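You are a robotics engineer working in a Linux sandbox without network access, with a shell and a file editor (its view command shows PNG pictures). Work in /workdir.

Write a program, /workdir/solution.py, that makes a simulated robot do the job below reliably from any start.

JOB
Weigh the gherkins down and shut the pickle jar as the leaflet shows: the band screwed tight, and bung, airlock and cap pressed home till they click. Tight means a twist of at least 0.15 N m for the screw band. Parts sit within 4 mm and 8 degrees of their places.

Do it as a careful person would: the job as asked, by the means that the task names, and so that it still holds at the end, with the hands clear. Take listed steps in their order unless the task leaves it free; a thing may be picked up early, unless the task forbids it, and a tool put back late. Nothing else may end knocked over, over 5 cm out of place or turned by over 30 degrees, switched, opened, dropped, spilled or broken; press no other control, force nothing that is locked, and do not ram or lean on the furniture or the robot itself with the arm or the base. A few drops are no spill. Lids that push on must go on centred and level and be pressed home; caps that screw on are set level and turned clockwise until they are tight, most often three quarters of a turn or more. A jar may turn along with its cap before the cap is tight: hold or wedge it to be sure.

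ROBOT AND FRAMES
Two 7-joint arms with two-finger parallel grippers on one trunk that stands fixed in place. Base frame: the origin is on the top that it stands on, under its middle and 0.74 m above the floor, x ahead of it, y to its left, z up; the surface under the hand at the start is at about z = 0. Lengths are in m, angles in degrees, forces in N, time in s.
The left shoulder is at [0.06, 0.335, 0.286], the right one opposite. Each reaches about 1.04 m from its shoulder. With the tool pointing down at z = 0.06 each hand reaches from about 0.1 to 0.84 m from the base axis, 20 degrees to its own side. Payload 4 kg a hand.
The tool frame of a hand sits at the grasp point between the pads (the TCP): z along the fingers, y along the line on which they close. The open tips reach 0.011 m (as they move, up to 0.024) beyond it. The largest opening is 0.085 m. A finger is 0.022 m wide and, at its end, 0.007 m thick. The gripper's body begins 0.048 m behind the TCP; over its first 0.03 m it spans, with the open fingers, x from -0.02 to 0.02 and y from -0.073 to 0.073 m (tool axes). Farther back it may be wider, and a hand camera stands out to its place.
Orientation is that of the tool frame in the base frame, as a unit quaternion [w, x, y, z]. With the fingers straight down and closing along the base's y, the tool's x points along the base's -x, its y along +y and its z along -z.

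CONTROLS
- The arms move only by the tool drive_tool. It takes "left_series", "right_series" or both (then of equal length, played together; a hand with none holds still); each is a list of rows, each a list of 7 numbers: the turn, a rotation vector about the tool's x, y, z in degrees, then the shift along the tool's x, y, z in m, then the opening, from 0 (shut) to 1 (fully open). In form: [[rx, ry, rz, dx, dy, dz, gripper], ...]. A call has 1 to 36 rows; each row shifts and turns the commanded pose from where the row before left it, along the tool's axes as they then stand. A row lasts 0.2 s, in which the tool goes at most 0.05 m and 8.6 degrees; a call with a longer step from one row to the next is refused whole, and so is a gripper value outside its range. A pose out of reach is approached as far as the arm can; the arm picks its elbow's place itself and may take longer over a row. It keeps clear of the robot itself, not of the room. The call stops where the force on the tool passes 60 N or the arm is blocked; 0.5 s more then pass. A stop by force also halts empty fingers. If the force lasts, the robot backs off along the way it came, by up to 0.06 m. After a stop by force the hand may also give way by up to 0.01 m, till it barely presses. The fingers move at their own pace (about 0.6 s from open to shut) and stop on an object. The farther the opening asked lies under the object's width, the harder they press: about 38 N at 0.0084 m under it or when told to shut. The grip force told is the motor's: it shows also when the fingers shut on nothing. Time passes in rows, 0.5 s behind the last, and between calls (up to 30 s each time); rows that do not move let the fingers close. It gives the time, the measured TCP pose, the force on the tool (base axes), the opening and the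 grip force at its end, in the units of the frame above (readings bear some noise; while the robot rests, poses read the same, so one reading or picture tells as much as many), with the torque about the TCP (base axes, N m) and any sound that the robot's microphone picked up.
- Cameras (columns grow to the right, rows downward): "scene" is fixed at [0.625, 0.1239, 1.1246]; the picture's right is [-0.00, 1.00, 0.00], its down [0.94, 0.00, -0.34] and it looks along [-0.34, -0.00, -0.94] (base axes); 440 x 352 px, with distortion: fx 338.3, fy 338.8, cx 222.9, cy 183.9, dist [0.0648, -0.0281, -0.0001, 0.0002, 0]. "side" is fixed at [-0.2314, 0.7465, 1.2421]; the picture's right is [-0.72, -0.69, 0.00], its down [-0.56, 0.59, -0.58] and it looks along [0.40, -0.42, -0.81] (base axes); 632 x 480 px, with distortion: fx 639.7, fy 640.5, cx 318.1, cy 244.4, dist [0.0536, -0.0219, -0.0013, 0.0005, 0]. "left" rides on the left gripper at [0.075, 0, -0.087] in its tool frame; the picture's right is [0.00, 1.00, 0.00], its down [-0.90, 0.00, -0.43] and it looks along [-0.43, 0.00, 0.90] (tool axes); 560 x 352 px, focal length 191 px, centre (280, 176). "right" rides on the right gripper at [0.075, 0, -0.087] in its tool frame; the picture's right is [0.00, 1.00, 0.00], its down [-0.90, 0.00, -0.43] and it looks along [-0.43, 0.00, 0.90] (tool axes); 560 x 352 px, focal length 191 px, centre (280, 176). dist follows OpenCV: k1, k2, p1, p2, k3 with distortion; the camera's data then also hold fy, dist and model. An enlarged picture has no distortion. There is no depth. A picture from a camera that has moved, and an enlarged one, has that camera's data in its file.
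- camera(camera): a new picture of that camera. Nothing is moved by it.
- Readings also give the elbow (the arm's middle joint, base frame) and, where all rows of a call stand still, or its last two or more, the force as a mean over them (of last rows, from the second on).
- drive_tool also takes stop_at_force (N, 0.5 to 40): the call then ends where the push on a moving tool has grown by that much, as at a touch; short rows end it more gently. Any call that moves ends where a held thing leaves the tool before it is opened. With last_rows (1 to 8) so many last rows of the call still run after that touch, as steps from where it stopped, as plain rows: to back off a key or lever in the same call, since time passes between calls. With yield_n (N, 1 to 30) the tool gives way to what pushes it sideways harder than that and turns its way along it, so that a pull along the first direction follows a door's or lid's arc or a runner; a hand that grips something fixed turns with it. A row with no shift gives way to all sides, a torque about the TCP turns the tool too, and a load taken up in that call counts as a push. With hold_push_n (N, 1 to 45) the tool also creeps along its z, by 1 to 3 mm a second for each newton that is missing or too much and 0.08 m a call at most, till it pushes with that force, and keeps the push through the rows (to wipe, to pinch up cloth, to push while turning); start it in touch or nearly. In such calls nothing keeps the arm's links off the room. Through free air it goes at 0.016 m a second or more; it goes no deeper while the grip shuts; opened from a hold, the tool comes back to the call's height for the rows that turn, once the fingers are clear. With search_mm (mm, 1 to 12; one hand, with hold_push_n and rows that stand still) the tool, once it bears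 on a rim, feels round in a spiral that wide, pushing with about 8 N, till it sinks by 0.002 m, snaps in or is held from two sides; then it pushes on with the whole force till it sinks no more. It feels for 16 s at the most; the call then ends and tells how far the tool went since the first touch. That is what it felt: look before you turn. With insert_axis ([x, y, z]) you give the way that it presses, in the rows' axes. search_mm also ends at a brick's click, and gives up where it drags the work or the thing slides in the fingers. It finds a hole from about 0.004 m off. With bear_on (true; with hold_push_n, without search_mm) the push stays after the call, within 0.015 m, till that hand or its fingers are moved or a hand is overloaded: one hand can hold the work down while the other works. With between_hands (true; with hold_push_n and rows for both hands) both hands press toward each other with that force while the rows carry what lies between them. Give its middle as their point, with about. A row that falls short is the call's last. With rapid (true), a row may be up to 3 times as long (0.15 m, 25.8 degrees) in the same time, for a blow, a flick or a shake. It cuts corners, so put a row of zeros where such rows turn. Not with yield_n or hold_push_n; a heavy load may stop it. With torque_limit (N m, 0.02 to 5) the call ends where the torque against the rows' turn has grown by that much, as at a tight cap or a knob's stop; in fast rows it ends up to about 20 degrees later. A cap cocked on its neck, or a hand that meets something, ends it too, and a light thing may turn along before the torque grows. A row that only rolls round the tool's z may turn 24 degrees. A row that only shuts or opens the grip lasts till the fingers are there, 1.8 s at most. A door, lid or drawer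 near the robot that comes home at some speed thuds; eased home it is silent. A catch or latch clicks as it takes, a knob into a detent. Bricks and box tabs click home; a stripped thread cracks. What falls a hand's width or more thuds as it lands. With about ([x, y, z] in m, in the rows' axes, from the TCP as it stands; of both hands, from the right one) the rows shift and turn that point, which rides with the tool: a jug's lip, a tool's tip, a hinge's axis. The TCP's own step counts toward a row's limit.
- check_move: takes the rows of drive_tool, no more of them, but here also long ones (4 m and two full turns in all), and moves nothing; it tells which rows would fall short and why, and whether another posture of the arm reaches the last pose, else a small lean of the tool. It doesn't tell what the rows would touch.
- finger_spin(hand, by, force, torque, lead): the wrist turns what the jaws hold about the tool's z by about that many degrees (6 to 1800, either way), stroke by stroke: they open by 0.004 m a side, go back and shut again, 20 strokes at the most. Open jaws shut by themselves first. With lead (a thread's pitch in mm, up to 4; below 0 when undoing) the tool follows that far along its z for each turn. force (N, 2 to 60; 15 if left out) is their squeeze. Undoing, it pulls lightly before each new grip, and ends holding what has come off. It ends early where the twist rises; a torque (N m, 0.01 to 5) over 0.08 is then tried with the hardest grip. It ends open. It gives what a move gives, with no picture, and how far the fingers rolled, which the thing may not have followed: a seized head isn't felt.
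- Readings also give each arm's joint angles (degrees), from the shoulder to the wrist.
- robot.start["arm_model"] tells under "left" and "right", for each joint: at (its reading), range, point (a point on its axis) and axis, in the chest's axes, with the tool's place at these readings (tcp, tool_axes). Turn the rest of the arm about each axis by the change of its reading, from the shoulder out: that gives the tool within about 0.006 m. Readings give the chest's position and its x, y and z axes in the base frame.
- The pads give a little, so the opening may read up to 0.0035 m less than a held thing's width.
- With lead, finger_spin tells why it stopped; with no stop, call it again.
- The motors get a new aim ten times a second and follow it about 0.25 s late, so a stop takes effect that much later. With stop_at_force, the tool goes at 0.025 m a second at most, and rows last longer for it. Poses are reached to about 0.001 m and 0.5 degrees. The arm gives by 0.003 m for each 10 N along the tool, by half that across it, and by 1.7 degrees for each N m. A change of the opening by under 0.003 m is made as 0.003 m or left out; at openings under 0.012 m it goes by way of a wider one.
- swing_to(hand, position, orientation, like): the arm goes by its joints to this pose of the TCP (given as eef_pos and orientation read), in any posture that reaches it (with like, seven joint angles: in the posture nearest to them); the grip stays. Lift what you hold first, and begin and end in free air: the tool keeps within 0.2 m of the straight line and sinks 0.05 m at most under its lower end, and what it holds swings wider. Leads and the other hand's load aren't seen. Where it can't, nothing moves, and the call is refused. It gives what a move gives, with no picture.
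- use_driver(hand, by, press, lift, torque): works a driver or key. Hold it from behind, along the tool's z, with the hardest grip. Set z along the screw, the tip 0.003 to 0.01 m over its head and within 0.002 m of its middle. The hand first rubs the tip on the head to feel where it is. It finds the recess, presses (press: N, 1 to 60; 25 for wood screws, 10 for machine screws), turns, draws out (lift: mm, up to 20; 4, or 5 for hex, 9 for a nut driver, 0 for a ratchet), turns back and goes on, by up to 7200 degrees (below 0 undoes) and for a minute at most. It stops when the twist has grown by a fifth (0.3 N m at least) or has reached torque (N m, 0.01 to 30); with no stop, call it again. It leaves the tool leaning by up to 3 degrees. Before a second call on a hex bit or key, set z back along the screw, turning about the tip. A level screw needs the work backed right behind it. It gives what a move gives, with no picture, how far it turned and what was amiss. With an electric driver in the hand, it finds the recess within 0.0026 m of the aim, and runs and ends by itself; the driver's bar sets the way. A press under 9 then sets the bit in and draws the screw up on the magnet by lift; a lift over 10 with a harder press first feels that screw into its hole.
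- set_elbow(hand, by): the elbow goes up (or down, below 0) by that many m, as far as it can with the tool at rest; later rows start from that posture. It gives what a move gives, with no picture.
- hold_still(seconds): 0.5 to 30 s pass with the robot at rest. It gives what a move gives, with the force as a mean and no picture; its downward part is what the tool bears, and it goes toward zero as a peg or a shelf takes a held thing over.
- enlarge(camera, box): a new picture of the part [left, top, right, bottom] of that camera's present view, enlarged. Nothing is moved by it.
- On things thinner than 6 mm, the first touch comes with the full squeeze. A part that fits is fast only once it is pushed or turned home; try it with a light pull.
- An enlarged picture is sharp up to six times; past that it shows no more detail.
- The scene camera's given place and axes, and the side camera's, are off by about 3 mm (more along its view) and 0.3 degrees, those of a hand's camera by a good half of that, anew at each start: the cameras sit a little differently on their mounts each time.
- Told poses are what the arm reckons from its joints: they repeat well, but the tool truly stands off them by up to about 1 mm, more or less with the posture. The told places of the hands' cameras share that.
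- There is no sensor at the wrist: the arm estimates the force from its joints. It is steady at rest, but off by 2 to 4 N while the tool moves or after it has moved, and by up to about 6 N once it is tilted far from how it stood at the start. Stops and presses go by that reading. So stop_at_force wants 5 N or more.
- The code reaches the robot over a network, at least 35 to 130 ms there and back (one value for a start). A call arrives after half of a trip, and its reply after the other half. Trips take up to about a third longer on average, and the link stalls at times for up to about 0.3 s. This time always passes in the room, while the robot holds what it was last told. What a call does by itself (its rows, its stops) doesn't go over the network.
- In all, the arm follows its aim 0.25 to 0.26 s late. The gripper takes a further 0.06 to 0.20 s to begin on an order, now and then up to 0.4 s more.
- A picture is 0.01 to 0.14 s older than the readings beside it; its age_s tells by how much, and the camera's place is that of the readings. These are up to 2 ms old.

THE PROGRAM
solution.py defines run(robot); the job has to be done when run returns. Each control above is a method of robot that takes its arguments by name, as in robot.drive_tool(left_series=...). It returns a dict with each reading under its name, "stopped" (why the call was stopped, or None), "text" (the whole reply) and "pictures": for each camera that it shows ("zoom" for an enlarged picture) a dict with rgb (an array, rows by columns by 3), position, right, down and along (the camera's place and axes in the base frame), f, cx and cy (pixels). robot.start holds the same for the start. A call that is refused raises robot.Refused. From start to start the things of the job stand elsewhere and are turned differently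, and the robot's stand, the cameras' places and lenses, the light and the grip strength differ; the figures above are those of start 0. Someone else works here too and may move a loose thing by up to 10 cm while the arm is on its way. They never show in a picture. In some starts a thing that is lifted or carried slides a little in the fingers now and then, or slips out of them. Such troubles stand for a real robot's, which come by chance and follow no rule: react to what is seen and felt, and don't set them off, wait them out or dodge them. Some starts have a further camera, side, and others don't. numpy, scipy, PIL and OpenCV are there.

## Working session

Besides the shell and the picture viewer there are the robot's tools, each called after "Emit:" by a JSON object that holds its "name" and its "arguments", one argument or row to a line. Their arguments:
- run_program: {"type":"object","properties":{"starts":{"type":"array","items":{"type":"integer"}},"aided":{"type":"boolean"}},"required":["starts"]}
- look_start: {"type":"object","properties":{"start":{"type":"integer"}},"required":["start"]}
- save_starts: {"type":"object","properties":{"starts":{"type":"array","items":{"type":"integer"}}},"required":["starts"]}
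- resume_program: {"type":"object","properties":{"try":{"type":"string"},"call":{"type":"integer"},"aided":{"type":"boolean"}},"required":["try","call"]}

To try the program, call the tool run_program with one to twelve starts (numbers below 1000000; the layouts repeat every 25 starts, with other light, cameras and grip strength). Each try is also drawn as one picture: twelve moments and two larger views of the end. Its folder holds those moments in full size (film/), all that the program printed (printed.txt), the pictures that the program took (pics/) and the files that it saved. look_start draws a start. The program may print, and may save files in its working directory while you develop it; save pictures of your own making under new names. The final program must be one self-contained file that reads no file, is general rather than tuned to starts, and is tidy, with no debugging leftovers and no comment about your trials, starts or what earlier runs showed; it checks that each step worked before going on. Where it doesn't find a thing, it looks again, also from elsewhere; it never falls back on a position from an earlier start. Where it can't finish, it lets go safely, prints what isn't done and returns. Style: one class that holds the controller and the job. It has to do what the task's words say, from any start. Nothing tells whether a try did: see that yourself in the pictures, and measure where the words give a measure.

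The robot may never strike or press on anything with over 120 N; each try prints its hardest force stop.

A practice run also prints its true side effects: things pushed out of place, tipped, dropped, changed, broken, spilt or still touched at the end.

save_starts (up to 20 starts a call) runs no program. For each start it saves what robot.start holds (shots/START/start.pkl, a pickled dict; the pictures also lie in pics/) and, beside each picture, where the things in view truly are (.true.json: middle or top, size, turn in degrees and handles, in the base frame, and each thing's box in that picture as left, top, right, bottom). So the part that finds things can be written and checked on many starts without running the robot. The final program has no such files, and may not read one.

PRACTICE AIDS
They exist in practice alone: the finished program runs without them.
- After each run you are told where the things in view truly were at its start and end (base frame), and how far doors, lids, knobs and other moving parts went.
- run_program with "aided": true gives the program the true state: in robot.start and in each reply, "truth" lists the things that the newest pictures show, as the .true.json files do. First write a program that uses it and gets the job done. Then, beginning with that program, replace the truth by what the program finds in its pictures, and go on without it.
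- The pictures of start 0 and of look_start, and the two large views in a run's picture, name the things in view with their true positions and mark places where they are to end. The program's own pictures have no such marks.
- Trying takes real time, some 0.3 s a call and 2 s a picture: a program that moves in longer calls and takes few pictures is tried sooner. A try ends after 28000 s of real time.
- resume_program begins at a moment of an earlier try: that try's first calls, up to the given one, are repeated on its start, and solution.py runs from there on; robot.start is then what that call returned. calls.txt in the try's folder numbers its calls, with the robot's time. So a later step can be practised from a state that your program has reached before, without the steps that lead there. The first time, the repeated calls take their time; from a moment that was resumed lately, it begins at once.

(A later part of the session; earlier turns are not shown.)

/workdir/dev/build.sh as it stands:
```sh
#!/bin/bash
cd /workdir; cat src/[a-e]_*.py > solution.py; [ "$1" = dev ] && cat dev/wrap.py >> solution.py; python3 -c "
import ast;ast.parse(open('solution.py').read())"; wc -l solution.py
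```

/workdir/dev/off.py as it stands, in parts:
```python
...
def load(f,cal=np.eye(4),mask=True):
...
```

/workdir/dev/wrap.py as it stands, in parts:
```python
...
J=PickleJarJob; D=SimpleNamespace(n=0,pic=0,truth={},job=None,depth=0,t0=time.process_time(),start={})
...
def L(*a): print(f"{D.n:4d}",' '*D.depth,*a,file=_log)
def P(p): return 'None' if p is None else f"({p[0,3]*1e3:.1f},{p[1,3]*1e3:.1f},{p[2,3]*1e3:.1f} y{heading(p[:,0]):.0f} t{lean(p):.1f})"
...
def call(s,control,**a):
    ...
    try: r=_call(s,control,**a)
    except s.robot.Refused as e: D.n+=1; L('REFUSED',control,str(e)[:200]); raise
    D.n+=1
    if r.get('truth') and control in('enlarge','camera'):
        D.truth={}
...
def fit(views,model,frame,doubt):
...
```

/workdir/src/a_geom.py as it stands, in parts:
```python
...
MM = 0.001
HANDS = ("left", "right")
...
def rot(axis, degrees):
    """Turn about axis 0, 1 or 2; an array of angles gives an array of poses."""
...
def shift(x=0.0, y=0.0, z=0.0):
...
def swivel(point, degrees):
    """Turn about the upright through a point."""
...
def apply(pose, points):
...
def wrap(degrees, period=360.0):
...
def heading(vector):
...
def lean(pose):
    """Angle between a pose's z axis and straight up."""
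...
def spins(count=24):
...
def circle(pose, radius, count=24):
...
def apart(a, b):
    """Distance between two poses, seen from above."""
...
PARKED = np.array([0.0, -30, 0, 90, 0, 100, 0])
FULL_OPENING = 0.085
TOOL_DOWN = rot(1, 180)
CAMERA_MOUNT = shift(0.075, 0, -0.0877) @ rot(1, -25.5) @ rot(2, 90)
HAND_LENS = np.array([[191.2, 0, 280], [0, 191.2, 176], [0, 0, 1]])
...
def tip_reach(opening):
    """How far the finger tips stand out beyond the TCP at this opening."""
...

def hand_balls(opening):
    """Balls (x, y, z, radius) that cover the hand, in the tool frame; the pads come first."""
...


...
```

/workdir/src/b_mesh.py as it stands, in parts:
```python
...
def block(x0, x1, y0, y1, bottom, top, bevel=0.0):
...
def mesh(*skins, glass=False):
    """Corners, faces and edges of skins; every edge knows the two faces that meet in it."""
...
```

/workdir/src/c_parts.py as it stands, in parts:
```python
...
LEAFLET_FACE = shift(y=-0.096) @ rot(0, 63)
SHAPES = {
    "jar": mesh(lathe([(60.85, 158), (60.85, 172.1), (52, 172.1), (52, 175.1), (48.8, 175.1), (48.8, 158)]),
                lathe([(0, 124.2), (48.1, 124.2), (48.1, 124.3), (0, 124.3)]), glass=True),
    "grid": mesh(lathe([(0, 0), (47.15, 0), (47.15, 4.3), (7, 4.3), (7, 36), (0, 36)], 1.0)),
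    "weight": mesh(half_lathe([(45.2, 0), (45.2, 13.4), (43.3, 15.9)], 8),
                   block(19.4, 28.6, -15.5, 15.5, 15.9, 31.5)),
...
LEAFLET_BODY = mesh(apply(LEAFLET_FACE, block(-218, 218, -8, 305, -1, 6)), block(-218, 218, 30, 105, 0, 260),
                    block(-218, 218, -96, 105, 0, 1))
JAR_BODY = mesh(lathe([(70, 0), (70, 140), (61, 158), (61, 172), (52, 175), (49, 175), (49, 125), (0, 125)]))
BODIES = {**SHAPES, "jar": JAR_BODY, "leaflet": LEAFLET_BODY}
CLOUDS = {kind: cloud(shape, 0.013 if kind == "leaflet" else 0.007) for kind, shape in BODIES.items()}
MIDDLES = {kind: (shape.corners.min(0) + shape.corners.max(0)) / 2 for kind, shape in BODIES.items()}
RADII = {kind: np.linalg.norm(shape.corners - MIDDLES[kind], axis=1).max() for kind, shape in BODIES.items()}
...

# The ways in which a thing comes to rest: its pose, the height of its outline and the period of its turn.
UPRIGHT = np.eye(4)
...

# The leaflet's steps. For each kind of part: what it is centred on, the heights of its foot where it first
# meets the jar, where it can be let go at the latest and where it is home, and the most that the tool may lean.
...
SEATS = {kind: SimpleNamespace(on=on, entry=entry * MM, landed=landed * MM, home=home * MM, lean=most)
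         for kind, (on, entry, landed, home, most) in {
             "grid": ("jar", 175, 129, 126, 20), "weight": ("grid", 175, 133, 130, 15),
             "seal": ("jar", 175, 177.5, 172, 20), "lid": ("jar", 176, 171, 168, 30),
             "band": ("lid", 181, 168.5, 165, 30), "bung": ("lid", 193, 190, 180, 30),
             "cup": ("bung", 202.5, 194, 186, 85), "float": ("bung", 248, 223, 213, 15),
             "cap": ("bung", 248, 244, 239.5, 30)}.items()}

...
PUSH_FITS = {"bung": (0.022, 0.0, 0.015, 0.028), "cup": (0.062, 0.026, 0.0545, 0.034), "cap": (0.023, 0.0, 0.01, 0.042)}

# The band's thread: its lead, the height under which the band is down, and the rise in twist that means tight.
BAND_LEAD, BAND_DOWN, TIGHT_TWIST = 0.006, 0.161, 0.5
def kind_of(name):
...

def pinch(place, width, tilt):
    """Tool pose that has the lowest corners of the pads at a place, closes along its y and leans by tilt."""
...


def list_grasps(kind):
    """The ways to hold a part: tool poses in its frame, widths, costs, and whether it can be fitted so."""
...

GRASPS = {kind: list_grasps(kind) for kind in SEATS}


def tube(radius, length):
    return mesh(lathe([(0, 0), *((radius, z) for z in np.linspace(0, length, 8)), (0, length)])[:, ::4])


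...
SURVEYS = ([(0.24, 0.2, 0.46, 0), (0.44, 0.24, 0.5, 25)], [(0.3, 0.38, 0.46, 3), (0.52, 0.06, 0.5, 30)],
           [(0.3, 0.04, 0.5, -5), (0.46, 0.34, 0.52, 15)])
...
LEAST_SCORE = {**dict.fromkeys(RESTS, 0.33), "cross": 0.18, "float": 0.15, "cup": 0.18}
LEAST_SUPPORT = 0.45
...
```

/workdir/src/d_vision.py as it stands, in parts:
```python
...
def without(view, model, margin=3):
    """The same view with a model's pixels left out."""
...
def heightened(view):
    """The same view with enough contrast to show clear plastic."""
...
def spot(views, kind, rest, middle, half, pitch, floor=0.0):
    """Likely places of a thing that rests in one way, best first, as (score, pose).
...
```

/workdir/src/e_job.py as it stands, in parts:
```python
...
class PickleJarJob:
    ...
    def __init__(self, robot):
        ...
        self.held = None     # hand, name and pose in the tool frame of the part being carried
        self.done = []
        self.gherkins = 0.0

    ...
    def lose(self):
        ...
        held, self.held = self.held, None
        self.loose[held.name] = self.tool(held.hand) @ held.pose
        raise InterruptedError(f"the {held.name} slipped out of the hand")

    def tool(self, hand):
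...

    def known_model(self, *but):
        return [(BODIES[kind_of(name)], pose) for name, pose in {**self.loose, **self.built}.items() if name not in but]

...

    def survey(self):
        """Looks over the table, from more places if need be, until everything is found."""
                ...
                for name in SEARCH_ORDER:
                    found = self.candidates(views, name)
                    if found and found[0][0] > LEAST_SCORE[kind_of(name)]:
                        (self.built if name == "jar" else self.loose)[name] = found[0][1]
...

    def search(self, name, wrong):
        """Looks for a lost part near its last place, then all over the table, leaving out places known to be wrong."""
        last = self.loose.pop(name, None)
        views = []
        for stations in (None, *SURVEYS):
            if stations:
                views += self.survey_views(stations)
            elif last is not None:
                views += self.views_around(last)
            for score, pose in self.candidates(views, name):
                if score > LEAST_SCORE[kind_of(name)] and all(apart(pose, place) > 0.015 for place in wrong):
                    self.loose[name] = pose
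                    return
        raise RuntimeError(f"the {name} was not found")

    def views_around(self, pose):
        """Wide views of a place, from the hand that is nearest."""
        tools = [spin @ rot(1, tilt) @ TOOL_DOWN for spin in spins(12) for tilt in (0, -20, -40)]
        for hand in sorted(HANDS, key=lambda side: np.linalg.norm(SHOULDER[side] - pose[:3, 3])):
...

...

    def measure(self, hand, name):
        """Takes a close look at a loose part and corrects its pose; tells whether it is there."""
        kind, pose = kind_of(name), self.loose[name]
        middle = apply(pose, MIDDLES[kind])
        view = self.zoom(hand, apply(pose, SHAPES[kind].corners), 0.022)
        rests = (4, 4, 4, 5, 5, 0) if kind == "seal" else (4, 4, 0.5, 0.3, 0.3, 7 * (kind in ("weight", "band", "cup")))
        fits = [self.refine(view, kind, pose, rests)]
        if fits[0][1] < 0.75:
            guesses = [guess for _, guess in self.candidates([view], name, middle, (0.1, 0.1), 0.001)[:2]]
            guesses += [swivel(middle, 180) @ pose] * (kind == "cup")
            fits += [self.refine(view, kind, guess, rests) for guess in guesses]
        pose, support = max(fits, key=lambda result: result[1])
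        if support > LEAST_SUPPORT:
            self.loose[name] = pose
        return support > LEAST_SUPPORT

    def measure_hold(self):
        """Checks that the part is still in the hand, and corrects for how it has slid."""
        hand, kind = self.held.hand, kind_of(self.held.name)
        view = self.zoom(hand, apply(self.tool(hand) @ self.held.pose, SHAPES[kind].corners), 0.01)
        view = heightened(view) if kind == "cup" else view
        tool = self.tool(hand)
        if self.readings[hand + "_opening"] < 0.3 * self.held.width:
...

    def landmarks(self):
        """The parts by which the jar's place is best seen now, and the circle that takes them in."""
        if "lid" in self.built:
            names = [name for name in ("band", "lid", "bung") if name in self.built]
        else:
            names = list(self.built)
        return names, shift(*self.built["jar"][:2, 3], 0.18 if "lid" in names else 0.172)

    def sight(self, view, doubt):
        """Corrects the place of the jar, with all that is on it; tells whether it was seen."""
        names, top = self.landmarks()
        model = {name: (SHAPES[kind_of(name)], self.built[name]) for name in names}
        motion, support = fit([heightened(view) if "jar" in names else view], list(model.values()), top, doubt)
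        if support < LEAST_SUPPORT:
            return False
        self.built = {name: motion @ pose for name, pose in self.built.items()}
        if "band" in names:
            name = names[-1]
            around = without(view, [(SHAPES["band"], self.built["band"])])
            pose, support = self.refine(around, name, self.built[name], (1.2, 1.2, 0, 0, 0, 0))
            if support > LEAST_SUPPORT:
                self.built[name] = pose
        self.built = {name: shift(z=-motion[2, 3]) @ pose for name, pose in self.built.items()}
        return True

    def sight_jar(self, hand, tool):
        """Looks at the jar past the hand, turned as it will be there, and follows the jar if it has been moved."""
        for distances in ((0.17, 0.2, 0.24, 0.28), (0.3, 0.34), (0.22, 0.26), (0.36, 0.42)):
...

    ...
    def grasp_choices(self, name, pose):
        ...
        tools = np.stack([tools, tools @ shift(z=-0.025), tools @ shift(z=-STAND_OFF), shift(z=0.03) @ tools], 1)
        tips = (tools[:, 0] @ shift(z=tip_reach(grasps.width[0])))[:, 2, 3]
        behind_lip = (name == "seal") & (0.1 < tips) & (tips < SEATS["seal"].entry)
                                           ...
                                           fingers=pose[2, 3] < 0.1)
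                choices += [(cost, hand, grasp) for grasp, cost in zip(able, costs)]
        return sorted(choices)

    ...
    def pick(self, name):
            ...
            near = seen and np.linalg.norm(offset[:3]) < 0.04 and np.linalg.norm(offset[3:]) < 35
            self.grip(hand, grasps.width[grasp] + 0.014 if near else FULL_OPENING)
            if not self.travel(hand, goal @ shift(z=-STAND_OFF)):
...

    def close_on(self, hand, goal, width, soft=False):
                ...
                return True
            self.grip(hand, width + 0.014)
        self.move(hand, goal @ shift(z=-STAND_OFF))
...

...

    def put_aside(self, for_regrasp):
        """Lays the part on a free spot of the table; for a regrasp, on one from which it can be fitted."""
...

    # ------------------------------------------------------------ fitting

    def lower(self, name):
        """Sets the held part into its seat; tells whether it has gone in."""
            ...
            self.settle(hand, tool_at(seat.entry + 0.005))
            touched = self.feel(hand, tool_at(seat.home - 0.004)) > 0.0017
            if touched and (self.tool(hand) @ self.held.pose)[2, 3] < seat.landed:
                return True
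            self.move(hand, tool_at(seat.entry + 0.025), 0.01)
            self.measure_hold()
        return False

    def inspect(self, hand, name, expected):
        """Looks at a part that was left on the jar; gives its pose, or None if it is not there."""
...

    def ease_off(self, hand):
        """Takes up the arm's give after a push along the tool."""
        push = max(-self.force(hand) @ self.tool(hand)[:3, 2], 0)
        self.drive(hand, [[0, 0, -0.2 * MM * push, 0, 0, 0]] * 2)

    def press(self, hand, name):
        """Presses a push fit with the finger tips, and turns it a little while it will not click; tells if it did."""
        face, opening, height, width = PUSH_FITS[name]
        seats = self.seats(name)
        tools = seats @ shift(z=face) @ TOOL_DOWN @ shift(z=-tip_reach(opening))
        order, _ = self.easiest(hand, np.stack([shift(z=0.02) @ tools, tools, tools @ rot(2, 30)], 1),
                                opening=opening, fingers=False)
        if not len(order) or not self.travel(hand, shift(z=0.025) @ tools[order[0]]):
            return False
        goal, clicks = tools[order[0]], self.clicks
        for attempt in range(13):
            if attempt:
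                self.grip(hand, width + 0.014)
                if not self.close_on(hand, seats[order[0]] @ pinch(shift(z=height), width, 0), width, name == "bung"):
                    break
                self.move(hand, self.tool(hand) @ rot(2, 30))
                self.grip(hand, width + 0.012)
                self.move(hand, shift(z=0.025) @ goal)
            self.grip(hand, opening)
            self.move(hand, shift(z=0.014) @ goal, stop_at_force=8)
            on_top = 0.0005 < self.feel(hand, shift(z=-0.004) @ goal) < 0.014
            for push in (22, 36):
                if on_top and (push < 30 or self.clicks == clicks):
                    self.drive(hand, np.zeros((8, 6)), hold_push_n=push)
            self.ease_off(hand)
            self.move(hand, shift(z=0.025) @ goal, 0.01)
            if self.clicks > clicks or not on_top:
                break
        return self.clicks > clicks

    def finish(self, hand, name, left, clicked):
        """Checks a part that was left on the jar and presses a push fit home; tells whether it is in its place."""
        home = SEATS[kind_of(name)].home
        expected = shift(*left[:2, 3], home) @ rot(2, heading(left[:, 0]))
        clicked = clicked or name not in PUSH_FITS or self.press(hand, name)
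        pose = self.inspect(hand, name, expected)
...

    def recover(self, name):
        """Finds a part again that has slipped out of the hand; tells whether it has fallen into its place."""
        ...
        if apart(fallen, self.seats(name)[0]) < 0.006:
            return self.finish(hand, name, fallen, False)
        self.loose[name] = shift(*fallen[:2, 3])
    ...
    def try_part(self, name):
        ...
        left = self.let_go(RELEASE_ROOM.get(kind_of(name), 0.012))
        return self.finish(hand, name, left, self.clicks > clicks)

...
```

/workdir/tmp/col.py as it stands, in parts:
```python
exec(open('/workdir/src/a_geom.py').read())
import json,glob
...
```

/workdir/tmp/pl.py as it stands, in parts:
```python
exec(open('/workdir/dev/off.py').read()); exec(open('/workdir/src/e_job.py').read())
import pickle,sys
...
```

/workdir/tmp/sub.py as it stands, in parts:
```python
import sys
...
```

```bash
cd /workdir; awk '/= put_aside/{p=1} p' runs/036_start5/log.txt | grep -v "   \. " | cut -c1-200 | tail -30; ls runs/036_start5/v*.png | sed 's/.*v//;s/.png//' | sort -n | tail -22 | tr '\n' ' '; cat tmp/ov.py
```

```text
 484   = put_aside -> None 
 484   { pick cup
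 484    = plan cup -> (7.7,left,6) 
 488        f v488 (4, 4, 0.5, 0.3, 0.3, 7) su 0.62 [ 0.1 -0.9 -0.3 -0.1  0.2  0.7]
 488        c cup [(0.34, [440.0, 116.0]), (0.09, [522.0, 110.0])]
 488        f v488 (4, 4, 0.5, 0.3, 0.3, 7) su 0.63 [ 0.4  3.2 -0.2 -0.1  0.2  3.8]
 488        f v488 (4, 4, 0.5, 0.3, 0.3, 7) su 0.24 [ 7.5 -2.9  0.  -0.  -0.  -5.3]
 488        f v488 (4, 4, 0.5, 0.3, 0.3, 7) su 0.46 [ 5.5  2.2 -0.2  0.   0.   1.2]
 488    = measure left cup -> True (441.4,117.7,15.0 y31 t84.4)T(467,134,18 f-10 y-77 t85)
 488    = plan cup -> (7.663,left,6) 
 492     = feel left -> 0.0007264 
 493    = close_on left -> True 
 496        f v496 (1, 0.4, 0.4, 0.4, 0.6, 0.7) su 0.81 [-1.  -0.2 -0.   0.1  0.2 -0.3]
 496        f v496 (5, 0.4, 5, 0.6, 8, 1) su 0.89 [-1.3 -0.2  0.6  0.1  1.7 -0.4]
 496    = measure_hold -> None cup(442.4,117.4,44.6 y32 t86.1)T(468,133,49 f22 y-70 t87)
 496   = pick cup -> True 
 496   { lower cup
 496   { recover cup
 496    { search cup .
 501        c cup [(0.11, [529.0, 129.0]), (0.1, [505.0, 115.0])]
 518        c cup [(0.15, [32.0, 270.0])]
 536        c cup [(0.15, [32.0, 270.0])]
 554        c cup [(0.17, [30.0, 274.0]), (0.15, [-56.0, 293.0])]
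 555  END ['grid', 'weight 1', 'weight 2', 'seal', 'lid', 'band', 'bung'] t 792.9 cpu 48.885410418
508 509 513 514 517 518 522 523 526 527 531 532 535 536 540 541 544 545 549 550 553 554 # usage: ov.py run cols scale n1 n2 ... : overlays held + built models
exec(open('/workdir/dev/off.py').read())
import sys
run=sys.argv[1]; cols=int(sys.argv[2]); sc=float(sys.argv[3]); ims=[]
for n in sys.argv[4:]:
    raw=n.endswith('r'); n=n.rstrip('r')
    c=json.load(open(f'/workdir/runs/{run}/v{n}.json'))
    v=load(f'/workdir/runs/{run}/v{n}',np.array(c['cal']))
    m=[]
    if c['held']: m=[(SHAPES[kind_of(c['held'][0])],v.tool@np.array(c['held'][1]))]
    else: m=[(SHAPES[kind_of(k)],np.array(p)) for k,p in c['built'].items() if k in('lid','band','bung','cup','cap') or 'lid' not in c['built']]
    im=cv2.resize(v.rgb,None,fx=sc,fy=sc,interpolation=cv2.INTER_CUBIC) if raw else draw(v,m,sc)
    cv2.putText(im,n,(4,16),0,0.6,(255,255,0),2); ims.append(im)
sheet(ims,cols)
```

```bash
cd /workdir; ls runs/036_start5/v*.png | sed 's/.*v//;s/.png//' | sort -n | tail -26 | head -5| tr '\n' ' '; python3 tmp/ov.py 036_start5 2 1 500r 501r 513r 514r; python3 -c "
import json
for n in (500,501,513,554):
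  c=json.load(open(f'runs/036_start5/v{n}.json')); print(n,c['position'],[ (t['centre'],t['tilt'],t['box']) for t in c['truth'] if 'cup' in t['name']])"
```

```text
500 501 504 505 508 Traceback (most recent call last):
  File "<string>", line 4, in <module>
    c=json.load(open(f'runs/036_start5/v{n}.json')); print(n,c['position'],[ (t['centre'],t['tilt'],t['box']) for t in c['truth'] if 'cup' in t['name']])
                                                                                                    ~^^^^^^^
KeyError: 'box'
```

View /workdir/tmp/m.png

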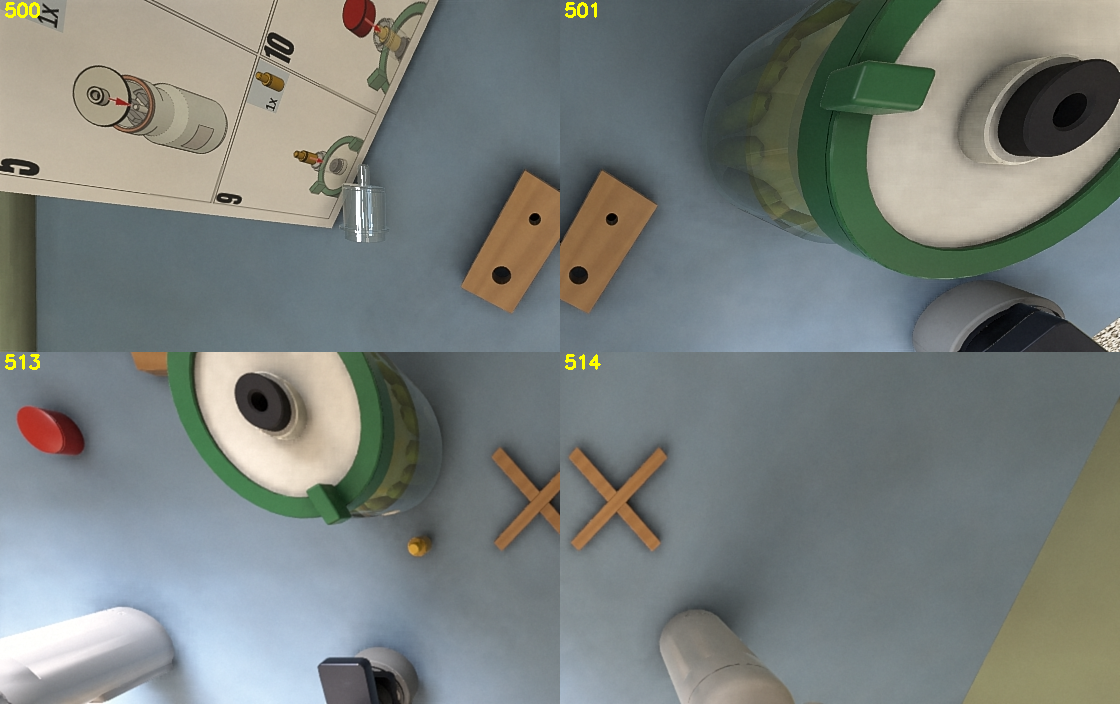

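```bash
cd /workdir; for f in runs/03[0-6]*/log.txt; do echo $f $(grep "{ recover" $f | awk '{print $1":"$4$5}') "|" $(grep -c "= close_on.*True" $f) $(tail -1 $f | cut -c1-20); done; grep -h "left the tool" runs/*/printed.txt runs/*/log.txt runs/*/calls.txt | cut -c1-250 | head -20
```

```text
runs/030_start0/log.txt | 5 252 END ['grid', '
runs/030_start1/log.txt | 15 529 END ['grid', '
runs/031_start2/log.txt | 13 579 END ['grid', '
runs/031_start3/log.txt | 0 34 END [] t 63.8
runs/031_start4/log.txt | 11 399 END ['grid', '
runs/031_start5/log.txt | 3 109 END ['grid', '
runs/031_start6/log.txt | 14 553 END ['grid', '
runs/031_start7/log.txt | 15 503 END ['grid', '
runs/036_start0/log.txt | 15 548 END ['grid', '
runs/036_start10/log.txt | 16 702 END ['grid', '
runs/036_start3/log.txt | 15 535 END ['grid', '
runs/036_start4/log.txt | 12 480 END ['grid', '
runs/036_start5/log.txt 496:cup | 13 555 END ['grid', '
runs/036_start7/log.txt 122:weight2 136:weight2 | 16 584 END ['grid', '
runs/036_start8/log.txt 167:seal | 11 431 END ['grid', '
runs/036_start9/log.txt | 11 411 END ['grid', '
 375       >> drive_tool ['stopped in row 9 (left hand): the held thing left the tool; the commanded pose is now the measured one']
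 456       >> drive_tool ['stopped in row 9 (left hand): the held thing left the tool; the commanded pose is now the measured one']
   6    >> drive_tool ['stopped in row 2 (left hand): the held thing left the tool; the commanded pose is now the measured one']
  86      >> drive_tool ['stopped in row 4 (left hand): the held thing left the tool; the commanded pose is now the measured one']
 102      >> swing_to ['stopped (left hand): the held thing left the tool; the commanded pose is now the measured one', 'stopped (left hand): the held thing left the tool; the commanded pose is now the measured one']
```

```bash
cd /workdir; cp -r src tmp/src_036; python3 - <<'E'
exec(open('/workdir/tmp/sub.py').read())
# ---- geometry
sub('a_geom.py','''def hand_balls(opening):''','''def tip_height(tools, width):
    """How high the finger tips stay while they shut on a thing of this width."""
    half = (width + GRASP_ROOM) / 2 + 0.007
    return (tools[:, 2, 3] + tools[:, 2, 2] * (tip_reach(width) - 0.0043) - 0.0043
            - 0.0066 * np.abs(tools[:, 2, 0]) - half * np.abs(tools[:, 2, 1]))


def hand_balls(opening):''')
sub('a_geom.py','FULL_OPENING = 0.085\n','FULL_OPENING = 0.085\nGRASP_ROOM = 0.014\n')
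# ---- rests and grasps
rep('c_parts.py','# The ways in which a thing comes to rest','# The leaflet\'s steps.','''
def tipped(kind, angle):
    """Pose of a part that lies on the table, tipped over by an angle, with its middle over the origin."""
    pose = rot(1, angle) @ shift(*-MIDDLES[kind])
    return shift(z=-apply(pose, SHAPES[kind].corners)[:, 2].min()) @ pose


def lying(pose):
    return 20 < lean(pose) < 160


# The ways in which a thing comes to rest, the usual one first: its pose, the height of its outline and the
# period of its turn.
UPRIGHT = np.eye(4)
RESTS = {
    "jar": [(UPRIGHT, 0.1245, 0)], "grid": [(UPRIGHT, 0.003, 0)], "weight": [(shift(x=-0.024), 0.011, 360)],
    "seal": [(UPRIGHT, 0.003, 0)], "lid": [(UPRIGHT, 0.012, 0)], "band": [(UPRIGHT, 0.024, 180)],
    "bung": [(UPRIGHT, 0.019, 0), (tipped("bung", 61), 0.013, 360), (tipped("bung", 90), 0.014, 360),
             (tipped("bung", 180), 0.007, 0)],
    "cup": [(tipped("cup", 84.2), 0.018, 360)],
    "float": [(UPRIGHT, 0.022, 0), (tipped("float", 90), 0.0105, 360)],
    "cap": [(UPRIGHT, 0.018, 0), (tipped("cap", 90), 0.02, 360), (tipped("cap", 180), 0.018, 0)],
    "cross": [(UPRIGHT, 0.01, 90)], "rack": [(UPRIGHT, 0.018, 180)],
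}

''')
sub('c_parts.py','''"bung": ("lid", 193, 190, 180, 30),
             "cup": ("bung", 202.5, 194, 186, 85), "float": ("bung", 248, 223, 213, 15),
             "cap": ("bung", 248, 244, 239.5, 30)}''','''"bung": ("lid", 193, 190, 180, 80),
             "cup": ("bung", 202.5, 194, 186, 85), "float": ("bung", 248, 223, 213, 80),
             "cap": ("bung", 248, 244, 239.5, 80)}''')
rep('c_parts.py','def list_grasps(kind):','GRASPS = {kind','''def cup_grasps():
    """Grasps across the body of the lying cup; those that lean from its stem serve only to lay it elsewhere."""
    ways = [(tilt, roll, 0.009) for tilt in range(40, 135, 5) for roll in (0, -10, 10)]
    for tilt, roll, depth in ways + [(tilt, roll, 0.004) for tilt in (75, 90, 105) for roll in (-23, 23)]:
        under_flange = 0.051 - (0.011 + depth * np.cos(np.radians(tilt))) / np.sin(np.radians(tilt))
        place = rot(2, roll) @ shift(z=under_flange if tilt < 90 else 0.034)
        tool = place @ rot(1, -tilt) @ TOOL_DOWN @ shift(z=depth - tip_reach(0.034))
        for turn in (0, 180):
            yield tool @ rot(2, turn), 0.034, 0.15 * abs(tilt - 55) + 0.3 * abs(roll) + turn / 18, tilt < 90


def pinch_grasps(kind):
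    """Pinches at any lean; those of endless cost serve only to lay the part elsewhere."""
    places = {
        "grid": [(spin @ shift(z=0.016), 0.014, 0) for spin in spins()],
        "weight": [(shift(0.024, 0, 0.023) @ rot(2, turn), 0.010, 0) for turn in (90, 270)]
        + [(shift(0.024, 0, 0.019) @ spin, 0.032, np.inf) for spin in spins(2)],
        "seal": [(spin @ shift(0.057, 0, height) @ rot(2, turn), 0.009, cost) for spin in spins()
                 for turn in (90, 270) for height, cost in ((-0.0003, 0), (0.0009, 5))],
        "lid": [(spin @ shift(z=0.0155), 0.034, 0) for spin in spins()],
        "band": [(spin @ shift(0.062, 0, 0.029) @ rot(2, turn), width, cost) for spin in spins(2)
                 for turn, width, cost in ((0, 0.012, 0), (180, 0.012, 0), (90, 0.024, 3), (270, 0.024, 3))]
        + [(spin @ shift(0.059, 0, 0.012) @ rot(2, turn), 0.014, np.inf)
           for spin in spins() if abs(spin[1, 0]) > 0.4 for turn in (90, 270)],
        "bung": [(spin @ shift(z=0.0135), 0.028, 0) for spin in spins()],
        "float": [(spin @ shift(aside, 0, 0.033), 0.012, 4000 * abs(aside)) for spin in spins()
                  for aside in (0, -0.0025, 0.0025)],
        "cap": [(spin @ shift(z=0.008), 0.042, 0) for spin in spins()],
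    }
    steepest = max(SEATS[kind].lean, 55)
    for place, width, cost in places[kind]:
        for tilt in range(-steepest, steepest + 1, 5):
            fits = cost < np.inf and abs(tilt) <= SEATS[kind].lean
            yield pinch(place, width, tilt), width, min(cost, 5) + 0.3 * abs(tilt), fits
    if len(RESTS[kind]) > 1:
        height, width = {"bung": (0.02, 0.028), "float": (0.022, 0.021), "cap": (0.018, 0.042)}[kind]
        for spin in spins():
            for tilt in (45, 50, 55, 70, 90):
                for side in (-1, 1):
                    yield pinch(spin @ shift(z=height) @ rot(0, 180), width, side * tilt), width, 30, False


def list_grasps(kind):
    """The ways to hold a part: tool poses in its frame, widths, costs, and whether it can be fitted so."""
    grasps = cup_grasps() if kind == "cup" else pinch_grasps(kind)
    return SimpleNamespace(**dict(zip(("tool", "width", "cost", "fits"), map(np.array, zip(*grasps)))))


''')
sub('c_parts.py','''def tube(radius, length):''','''def tube(radius, length):''')
sub('c_parts.py','''BODIES = {**SHAPES, "jar": JAR_BODY, "leaflet": LEAFLET_BODY}
''','''BODIES = {**SHAPES, "jar": JAR_BODY, "leaflet": LEAFLET_BODY}
MASKS = {**BODIES, "leaflet": mesh(apply(LEAFLET_FACE, block(-218, 218, 30, 305, -1, 6)))}
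''')
# ---- job
rep('e_job.py','    def known_model(self','    def survey(self):','''    def candidates(self, views, name, rests, middle=(0.5, 0.0), half=(0.56, 0.64), pitch=0.002):
        """Places on the table where these views may show a thing at rest, best first, as (score, pose)."""
        kind = kind_of(name)
        known = [(MASKS[kind_of(other)], pose) for other, pose in {**self.loose, **self.built}.items()
                 if other != name and (kind, other) != ("seal", "cross")]
        views = [without(view, known) for view in views]
        found = [place for rest in rests for place in spot(views, kind, rest, middle, half, pitch)]
        before_wall = np.linalg.inv(self.loose["leaflet"])[1]
        return sorted((place for place in found if before_wall @ place[1][:, 3] < 0.09), key=lambda place: -place[0])

''')
sub('e_job.py','found = self.candidates(views, name)\n','found = self.candidates(views, name, RESTS[kind_of(name)][:1])\n')
rep('e_job.py','    def search(self, name, wrong):','    def views_around','''    def search(self, name, wrong):
        """Looks for a lost part near its last place, then all over the table, leaving out places known to be wrong."""
        kind, last, views = kind_of(name), self.loose.pop(name, None), []
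        for stations in (None, *SURVEYS):
            if stations:
                views += self.survey_views(stations)
            elif last is not None:
                views += self.views_around(last)
            found = [(score * (1 if last is None else 1 + np.exp(-(apart(pose, last) / 0.2) ** 2)), pose)
                     for score, pose in self.candidates(views, name, RESTS[kind])
                     if all(middles_apart(kind, pose, place) > 0.015 for place in wrong)]
            score, pose = max(found, key=lambda place: place[0], default=(0, None))
            if score > LEAST_SCORE[kind] * (0.5 if stations is SURVEYS[-1] else 1):
                self.loose[name] = pose
                return
        raise RuntimeError(f"the {name} was not found")

''')
sub('c_parts.py','''def pinch(place''','''def middles_apart(kind, a, b):
    return apart(a @ shift(*MIDDLES[kind]), b @ shift(*MIDDLES[kind]))


def pinch(place''')
rep('e_job.py','    def measure(self, hand, name):','    def measure_hold','''    def measure(self, hand, name):
        """Takes a close look at a loose part and corrects its pose; tells whether it is there."""
        kind, pose = kind_of(name), self.loose[name]
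        middle = apply(pose, MIDDLES[kind])
        view = self.zoom(hand, apply(pose, SHAPES[kind].corners), 0.022)

        def fitted(guess):
            turn = 7 * (kind in ("weight", "band") or lying(guess))
            return self.refine(view, kind, guess, (4, 4, 4, 5, 5, 0) if kind == "seal" else (4, 4, 0.5, 0.3, 0.3, turn))

        fits = [fitted(pose)]
        if fits[0][1] < 0.75 or name in self.dropped:
            guesses = [guess for rest in RESTS[kind]
                       for _, guess in self.candidates([view], name, [rest], middle, (0.1, 0.1), 0.001)[:2]]
            guesses += [swivel(apply(guess, MIDDLES[kind]), 180) @ guess for guess in [pose, *guesses[::2]] if lying(guess)]
            fits += map(fitted, guesses)
        pose, support = max(fits, key=lambda result: result[1])
        if support > LEAST_SUPPORT:
            self.loose[name] = pose
        return support > LEAST_SUPPORT

''')
sub('e_job.py','''        self.done = []
''','''        self.dropped = set()
        self.done = []
''')
sub('e_job.py','''        self.loose[held.name] = self.tool(held.hand) @ held.pose
''','''        self.loose[held.name] = self.tool(held.hand) @ held.pose
        self.dropped.add(held.name)
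''')
rep('e_job.py','    def landmarks(self):','    def sight_jar(','''    def landmarks(self):
        """The parts by which the jar's place is best seen now, and the circle that takes them in."""
        names = list(self.built)
        if "lid" in names:
            names = [name for name in ("band", "lid", "bung")[:2 if "cup" in names else 3] if name in names]
        return names, shift(*self.built["jar"][:2, 3], 0.18 if "lid" in names else 0.172)

    def sight(self, view, doubt):
        """Corrects the place of the jar, with all that is on it; tells whether it was seen."""
        names, top = self.landmarks()
        if "cup" in self.built:
            view = without(view, [(SHAPES["cup"], self.built["cup"])])
        model = [(SHAPES[kind_of(name)], self.built[name]) for name in names]
        motion, support = fit([heightened(view) if "jar" in names else view], model, top, doubt)
        if support < LEAST_SUPPORT:
            return False
        self.built = {name: motion @ pose for name, pose in self.built.items()}
        if "band" in names and "cup" not in self.built:
            name = names[-1]
            around = without(view, [(SHAPES["band"], self.built["band"])])
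            pose, support = self.refine(around, name, self.built[name], (1.2, 1.2, 0, 0, 0, 0))
            if support > 0.7:
                self.built[name] = pose
        self.built = {name: shift(z=-motion[2, 3]) @ pose for name, pose in self.built.items()}
        return True

''')
rep('e_job.py','''        tips = (tools[:, 0] @ shift''','''                choices += [(cost''','''        tips = tip_height(tools[:, 0], grasps.width)
        behind_lip = (name == "seal") & (0.1 < tips) & (tips < SEATS["seal"].entry)
        scraping = (lean(pose) > 20) & (tips < 0.0008)
        choices = []
        for hand in HANDS:
            for width in np.unique(grasps.width):
                costs = np.where((grasps.width == width) & ~behind_lip & ~scraping, grasps.cost, np.inf)
                able, costs = self.easiest(hand, tools, costs, gap=0.001, opening=width + GRASP_ROOM, ignore=name,
                                           fingers=pose[2, 3] < 0.1)
''')
rep('e_job.py','    def put_aside(self','    # ------------------------------------------------------------ fitting','''    def free_places(self, rest):
        """Poses in which the held part can be laid on the table, resting in one way, easiest first."""
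        hand, kind = self.held.hand, kind_of(self.held.name)
        spots = np.vstack([circle(shift(*self.built["jar"][:2, 3]), radius) for radius in (0.17, 0.21, 0.25, 0.29)])
        others = cKDTree(np.vstack([apply(pose, CLOUDS[kind_of(other)])[:, :2]
                                    for other, pose in {**self.loose, **self.built}.items()]))
        room = others.query(spots[:, :2])[0] - RADII[kind]
        costs = np.where((room > 0.005) & (spots[:, 0] > 0.14), 300 * np.maximum(0.04 - room, 0), np.inf)
        poses = np.array([shift(*place) @ spin @ rest for place in spots for spin in spins(12)])
        tools = poses @ np.linalg.inv(self.held.pose)
        costs = np.where(tip_height(tools, self.held.width) > -0.002, np.repeat(costs, 12), np.inf)
        order, _ = self.easiest(hand, np.stack([tools, shift(z=0.05) @ tools], 1), costs, gap=0.001,
                                opening=self.held.width + GRASP_ROOM)
        return poses[order]

    def put_aside(self, for_regrasp):
        """Lays the part on a free spot of the table; for a regrasp, on one from which it can be fitted."""
        hand, name, kind = self.held.hand, self.held.name, kind_of(self.held.name)
        for rest, _, _ in RESTS[kind]:
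            if lying(rest):
                self.held.pose = min(self.held.pose @ spins(72), key=lambda hold: (rest @ np.linalg.inv(hold))[2, 2])
            poses = self.free_places(rest)[:80:4]
            plans = [self.plan(name, self.grasp_choices(name, pose)) if for_regrasp else (0,) for pose in poses]
            for _, index in sorted((plan[0], index) for index, plan in enumerate(plans) if plan):
                if self.travel(hand, shift(z=0.05) @ poses[index] @ np.linalg.inv(self.held.pose)):
                    self.measure_hold()
                    self.feel(hand, shift(z=-0.002) @ poses[index] @ np.linalg.inv(self.held.pose))
                    self.let_go(0.02 if kind == "cup" else GRASP_ROOM)
                    self.loose[name] = poses[index]
                    return
        raise RuntimeError(f"there is no free place for the {name}")

''')
sub('e_job.py','''            touched = self.feel(hand, tool_at(seat.home - 0.004)) > 0.0017
            if touched and (self.tool(hand) @ self.held.pose)[2, 3] < seat.landed:
                return True
''','''            touched = self.feel(hand, tool_at(seat.home - 0.004)) > 0.0017
            if name in FELT_IN and seat.landed < self.foot() < seat.entry + 0.002:
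                down = -self.tool(hand)[2, :3]
                self.drive(hand, np.zeros((8, 6)), hold_push_n=10, search_mm=3, insert_axis=down.tolist())
                self.ease_off(hand)
            if touched and self.foot() < seat.landed:
                return True
''')
sub('e_job.py','''    def lower(self, name):''','''    def foot(self):
        """Height of the held part's foot."""
        return (self.tool(self.held.hand) @ self.held.pose)[2, 3]

    def lower(self, name):''')
sub('c_parts.py','''# The band's thread''','''# Parts that are felt into their places if they come down on the rim.
FELT_IN = ("lid", "bung", "cup", "cap")

# The band's thread''')
rep('e_job.py','    def ease_off(self','    def recover(self','''    def ease_off(self, hand):
        """Takes up the arm's give after a push from above."""
        up = 0.2 * MM * max(self.force(hand)[2], 0) * self.tool(hand)[2, :3]
        self.drive(hand, [[*up, 0, 0, 0]] * 2)

    def press(self, hand, name, clicks):
        """Presses a push fit with the finger tips, and turns it a little while it will not click.

        Tells whether it has clicked since this count of clicks, and is felt at its proper height.
        """
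        face, opening, height, width = PUSH_FITS[name]
        seats = self.seats(name)
        tools = seats @ shift(z=face) @ TOOL_DOWN @ shift(z=-tip_reach(opening))
        order, _ = self.easiest(hand, np.stack([shift(z=0.02) @ tools, tools, tools @ rot(2, 30)], 1),
                                opening=opening, fingers=False)
        if not len(order) or not self.travel(hand, shift(z=0.025) @ tools[order[0]]):
            return False
        goal = tools[order[0]]
        for attempt in range(13):
            if attempt:
                self.grip(hand, width + GRASP_ROOM)
                if not self.close_on(hand, seats[order[0]] @ pinch(shift(z=height), width, 0), width, name == "bung"):
                    break
                self.move(hand, self.tool(hand) @ rot(2, 30))
                self.grip(hand, width + 0.012)
                self.move(hand, shift(z=0.025) @ goal)
            self.grip(hand, opening)
            self.move(hand, shift(z=0.016) @ goal, stop_at_force=8)
            on_top = 0.0005 < self.feel(hand, shift(z=-0.004) @ goal) < 0.017
            for push in (22, 36):
                if on_top and (push < 30 or self.clicks == clicks):
                    self.drive(hand, np.zeros((8, 6)), hold_push_n=push)
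            self.ease_off(hand)
            down = abs(self.tool(hand)[2, 3] - goal[2, 3]) < 0.003
            self.move(hand, shift(z=0.025) @ goal, 0.01)
            if self.clicks > clicks or not on_top:
                return on_top and down
        return False

    def finish(self, hand, name, left, clicks):
        """Presses a part that was left on the jar home, or looks how it lies; tells whether it is in its place."""
        home = SEATS[kind_of(name)].home
        if name in PUSH_FITS and self.press(hand, name, clicks):
            self.built[name] = self.seats(name)[0]
            return True
        expected = shift(*left[:2, 3], home) @ rot(2, heading(left[:, 0]))
        pose = self.inspect(hand, name, expected)
        if pose is None:
            self.loose[name] = expected
            self.search(name, [])
        elif (name not in PUSH_FITS or self.clicks > clicks) and self.sits(name, pose):
            self.built[name] = shift(*pose[:2, 3], home) @ rot(2, heading(pose[:, 0]))
        else:
            self.loose[name] = pose
        return name in self.built

''')
sub('e_job.py','return self.finish(hand, name, fallen, False)','return self.finish(hand, name, fallen, self.clicks)')
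sub('e_job.py','return self.finish(hand, name, left, self.clicks > clicks)','return self.finish(hand, name, left, clicks)')
s=open('/workdir/src/e_job.py').read().replace('+ 0.014 if near','+ GRASP_ROOM if near').replace('self.grip(hand, width + 0.014)','self.grip(hand, width + GRASP_ROOM)'); open('/workdir/src/e_job.py','w').write(s)
w=open('/workdir/dev/wrap.py').read()
w=w.replace("""    except s.robot.Refused as e: D.n+=1; L('REFUSED',control,str(e)[:200]); raise
""","""    except s.robot.Refused as e: D.n+=1; L('REFUSED',control,str(e)[:200]); raise
    except InterruptedError as e: D.n+=1; L('SLIP',control,str(e),[P(s.tool(h)) for h in HANDS]); raise
""")
open('/workdir/dev/wrap.py','w').write(w)
E
grep -n "0\.014" src/e_job.py; dev/build.sh dev; time python3 tmp/pl2.py | head -8
```

```text
1683 solution.py
0 r18 l2 l11 l6 r5 r9 l1 DDDDDDDDDDDD r13 r9
1 l5 l2 r12 l8 r1 r2 l1 DDDDDDDDDDDD l2 l8
2 r5 l12 l9 l12 r2 r1 r10 DDDDDDDDDDDD r14 l6
3 r8 l2 r16 l16 l2 l15 l5 DDDDDDDDDDDD l3 l6
4 r8 r23 l5 r4 l2 band:s l13 DDDDDDsDDDDD l2 r7
5 r7 l4 l11 r12 r3 r3 l22 DDDDDDDDDDDD l13 l11
6 r10 l6 r11 r6 l2 l9 l6 DDDDDDDDDDDD l10 r5
7 r12 l8 l4 r9 l2 r4 l3 DDDDDDDDDDDD l19 l3Traceback (most recent call last):
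  File "/workdir/tmp/pl2.py", line 15, in <module>
    print(n,*out,flush=True)
    ~~~~~^^^^^^^^^^^^^^^^^^^
BrokenPipeError: [Errno 32] Broken pipe
Exception ignored on flushing sys.stdout:
BrokenPipeError: [Errno 32] Broken pipe

real	0m52.247s
user	0m47.859s
sys	0m3.906s
```

```bash
cd /workdir; for s in 0 3 9; do grep "{ fit_part \(bung\|cup\|float\|cap\)" runs/036_start$s/log.txt | tr '\n' ' '; echo; done; sed -n '350,353p' runs/036_start0/calls.txt | cut -c1-200; cat > tmp/drop.py <<'E'
import random as _r
DROPS={'bung':5,'cup':2,'float':4,'cap':4}
_take=J.take; _rng=_r.Random(SEED)
def take(s,hand,name,goal,width):
    if not _take(s,hand,name,goal,width): return False
    if DROPS.get(name,0)>0:
        DROPS[name]-=1
        s.move(hand,shift(z=_rng.uniform(0.0,0.05))@s.tool(hand))
        away=s.built['jar'][:3,3]-s.tool(hand)[:3,3]; away[2]=0; d=np.linalg.norm(away); away/=d
        if d<0.2: away=-away
        v=s.tool(hand)[:3,:3].T@(away*_rng.uniform(0.002,0.02)+[0,0,0.008]); w=s.opening[hand]/FULL_OPENING
        rows=[[0,0,0,*v.tolist(),w]]+[[0,0,0,*v.tolist(),0.75]]*3
        try: s.call('drive_tool',**{hand+'_series':rows})
        except InterruptedError: s.opening[hand]=0.75*FULL_OPENING; raise
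        s.opening[hand]=0.75*FULL_OPENING; L('DROP',name,P(s.tool(hand)))
        s.lose()
    return True
J.take=take
E
(echo SEED=1; cat tmp/drop.py) > tmp/drop1.py
```

```text
 350  { fit_part bung  422  { fit_part cup  472  { fit_part float  505  { fit_part cap 
 348  { fit_part bung  417  { fit_part cup  459  { fit_part float  492  { fit_part cap 
 353  { fit_part bung  410  { fit_part cup 
350 562.2 s enlarge
351 563.8 s drive_tool
352 565.8 s swing_to
353 568.0 s swing_to
```

```bash
cd /workdir; dev/exp.sh runs/036_start0/state350.pkl tmp/drop1.py
```

```text
(no output)
```

Emit:
{"name": "resume_program", "arguments": {
  "try": "036_start0",
  "call": 350,
  "aided": true
}}

```text
start 0: the program ran to its end; ended at 562 s after 0 calls; force stops 0; side effects: none; picture: runs/038_start0/film.png
truly, at the start (base frame, m): pressing grid middle [0.203, 0.29, 0.018], turned 108.0 degrees; marble weight middle [0.522, 0.323, 0.016], turned -157.0 degrees; marble weight middle [0.287, 0.504, 0.016], turned 6.0 degrees; rubber seal middle [0.162, -0.144, 0.002], turned 178.0 degrees; jar lid middle [0.479, -0.124, 0.013], turned 178.0 degrees; airlock float middle [0.194, 0.18, 0.022], turned 2.0 degrees; screw band middle [0.359, -0.322, 0.023], turned -98.0 degrees; rubber bung middle [0.485, 0.158, 0.011], turned -22.0 degrees; airlock cup middle [0.392, 0.485, 0.018], turned -101.0 degrees; airlock cap middle [0.184, 0.085, 0.012], turned -88.0 degrees; pickle jar middle [0.34, 0.1, 0.088], turned -90.0 degrees; seal holder middle [0.285, -0.07, 0.006], turned -45.0 degrees; leaflet middle [0.68, -0.001, 0.133], turned -94.0 degrees; airlock holder middle [0.43, 0.27, 0.01], turned -90.0 degrees
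truly, at the end (base frame, m): pressing grid middle [0.34, 0.102, 0.144], turned 105.0 degrees; marble weight middle [0.339, 0.073, 0.146], turned -93.0 degrees; marble weight middle [0.343, 0.13, 0.146], turned 87.0 degrees; rubber seal middle [0.339, 0.101, 0.174], turned 174.0 degrees; jar lid middle [0.34, 0.1, 0.18], turned -157.0 degrees; airlock float middle [0.194, 0.18, 0.022], turned 2.0 degrees; screw band middle [0.34, 0.101, 0.181], turned 45.0 degrees; rubber bung middle [0.485, 0.158, 0.011], turned -22.0 degrees; airlock cup middle [0.392, 0.485, 0.018], turned -101.0 degrees; airlock cap middle [0.184, 0.085, 0.012], turned -88.0 degrees; pickle jar middle [0.34, 0.101, 0.088], turned -93.0 degrees; seal holder middle [0.285, -0.07, 0.006], turned -45.0 degrees; airlock holder middle [0.43, 0.27, 0.01], turned -90.0 degrees; leaflet middle [0.68, -0.001, 0.133], turned -94.0 degrees
f name not in job.built: job.fit_part(name)
                              ~~~~~~~~~~~~^^^^^^
  File "solution.py", line 1654, in g
    if name in('fit_part','tighten','recover'): pickle.dump({k:v for k,v in vars(s).items() if k not in('robot','readings')},open(f'state{D.n}.pkl','wb'))
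                                                ~~~~~~~~~~~^^^^^^^^^^^^^^^^^^^^^^^^^^^^^^^^^^^^^^^^^^^^^^^^^^^^^^^^^^^^^^^^^^^^^^^^^^^^^^^^^^^^^^^^^^^^^^^
AttributeError: Can't get local object 'run.<locals>.work'
```

```bash
cd /workdir; sed -i "s/if k not in('robot','readings')}/if k not in('robot','readings','work')}/" dev/wrap.py; dev/exp.sh runs/036_start0/state350.pkl tmp/drop1.py
```

```text
(no output)
```

Emit:
{"name": "resume_program", "arguments": {
  "try": "036_start0",
  "call": 350,
  "aided": true
}}

```text
start 0: the program ran to its end; ended at 919 s after 224 calls; force stops 0; side effects: none; picture: runs/039_start0/film.png
truly, at the start (base frame, m): pressing grid middle [0.203, 0.29, 0.018], turned 108.0 degrees; marble weight middle [0.522, 0.323, 0.016], turned -157.0 degrees; marble weight middle [0.287, 0.504, 0.016], turned 6.0 degrees; rubber seal middle [0.162, -0.144, 0.002], turned 178.0 degrees; jar lid middle [0.479, -0.124, 0.013], turned 178.0 degrees; airlock float middle [0.194, 0.18, 0.022], turned 2.0 degrees; screw band middle [0.359, -0.322, 0.023], turned -98.0 degrees; rubber bung middle [0.485, 0.158, 0.011], turned -22.0 degrees; airlock cup middle [0.392, 0.485, 0.018], turned -101.0 degrees; airlock cap middle [0.184, 0.085, 0.012], turned -88.0 degrees; pickle jar middle [0.34, 0.1, 0.088], turned -90.0 degrees; seal holder middle [0.285, -0.07, 0.006], turned -45.0 degrees; leaflet middle [0.68, -0.001, 0.133], turned -94.0 degrees; airlock holder middle [0.43, 0.27, 0.01], turned -90.0 degrees
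truly, at the end (base frame, m): pressing grid middle [0.34, 0.102, 0.144], turned 105.0 degrees; jar lid middle [0.34, 0.1, 0.18], turned -157.0 degrees; airlock float middle [0.194, 0.18, 0.022], turned 2.0 degrees; screw band middle [0.34, 0.101, 0.181], turned 46.0 degrees; rubber bung middle [0.34, 0.1, 0.201], turned 108.0 degrees; airlock cup middle [0.392, 0.485, 0.018], turned -101.0 degrees; airlock cap middle [0.184, 0.085, 0.012], turned -88.0 degrees
Stopped: the bung was not found
Not done: bung, cup, float, cap
```

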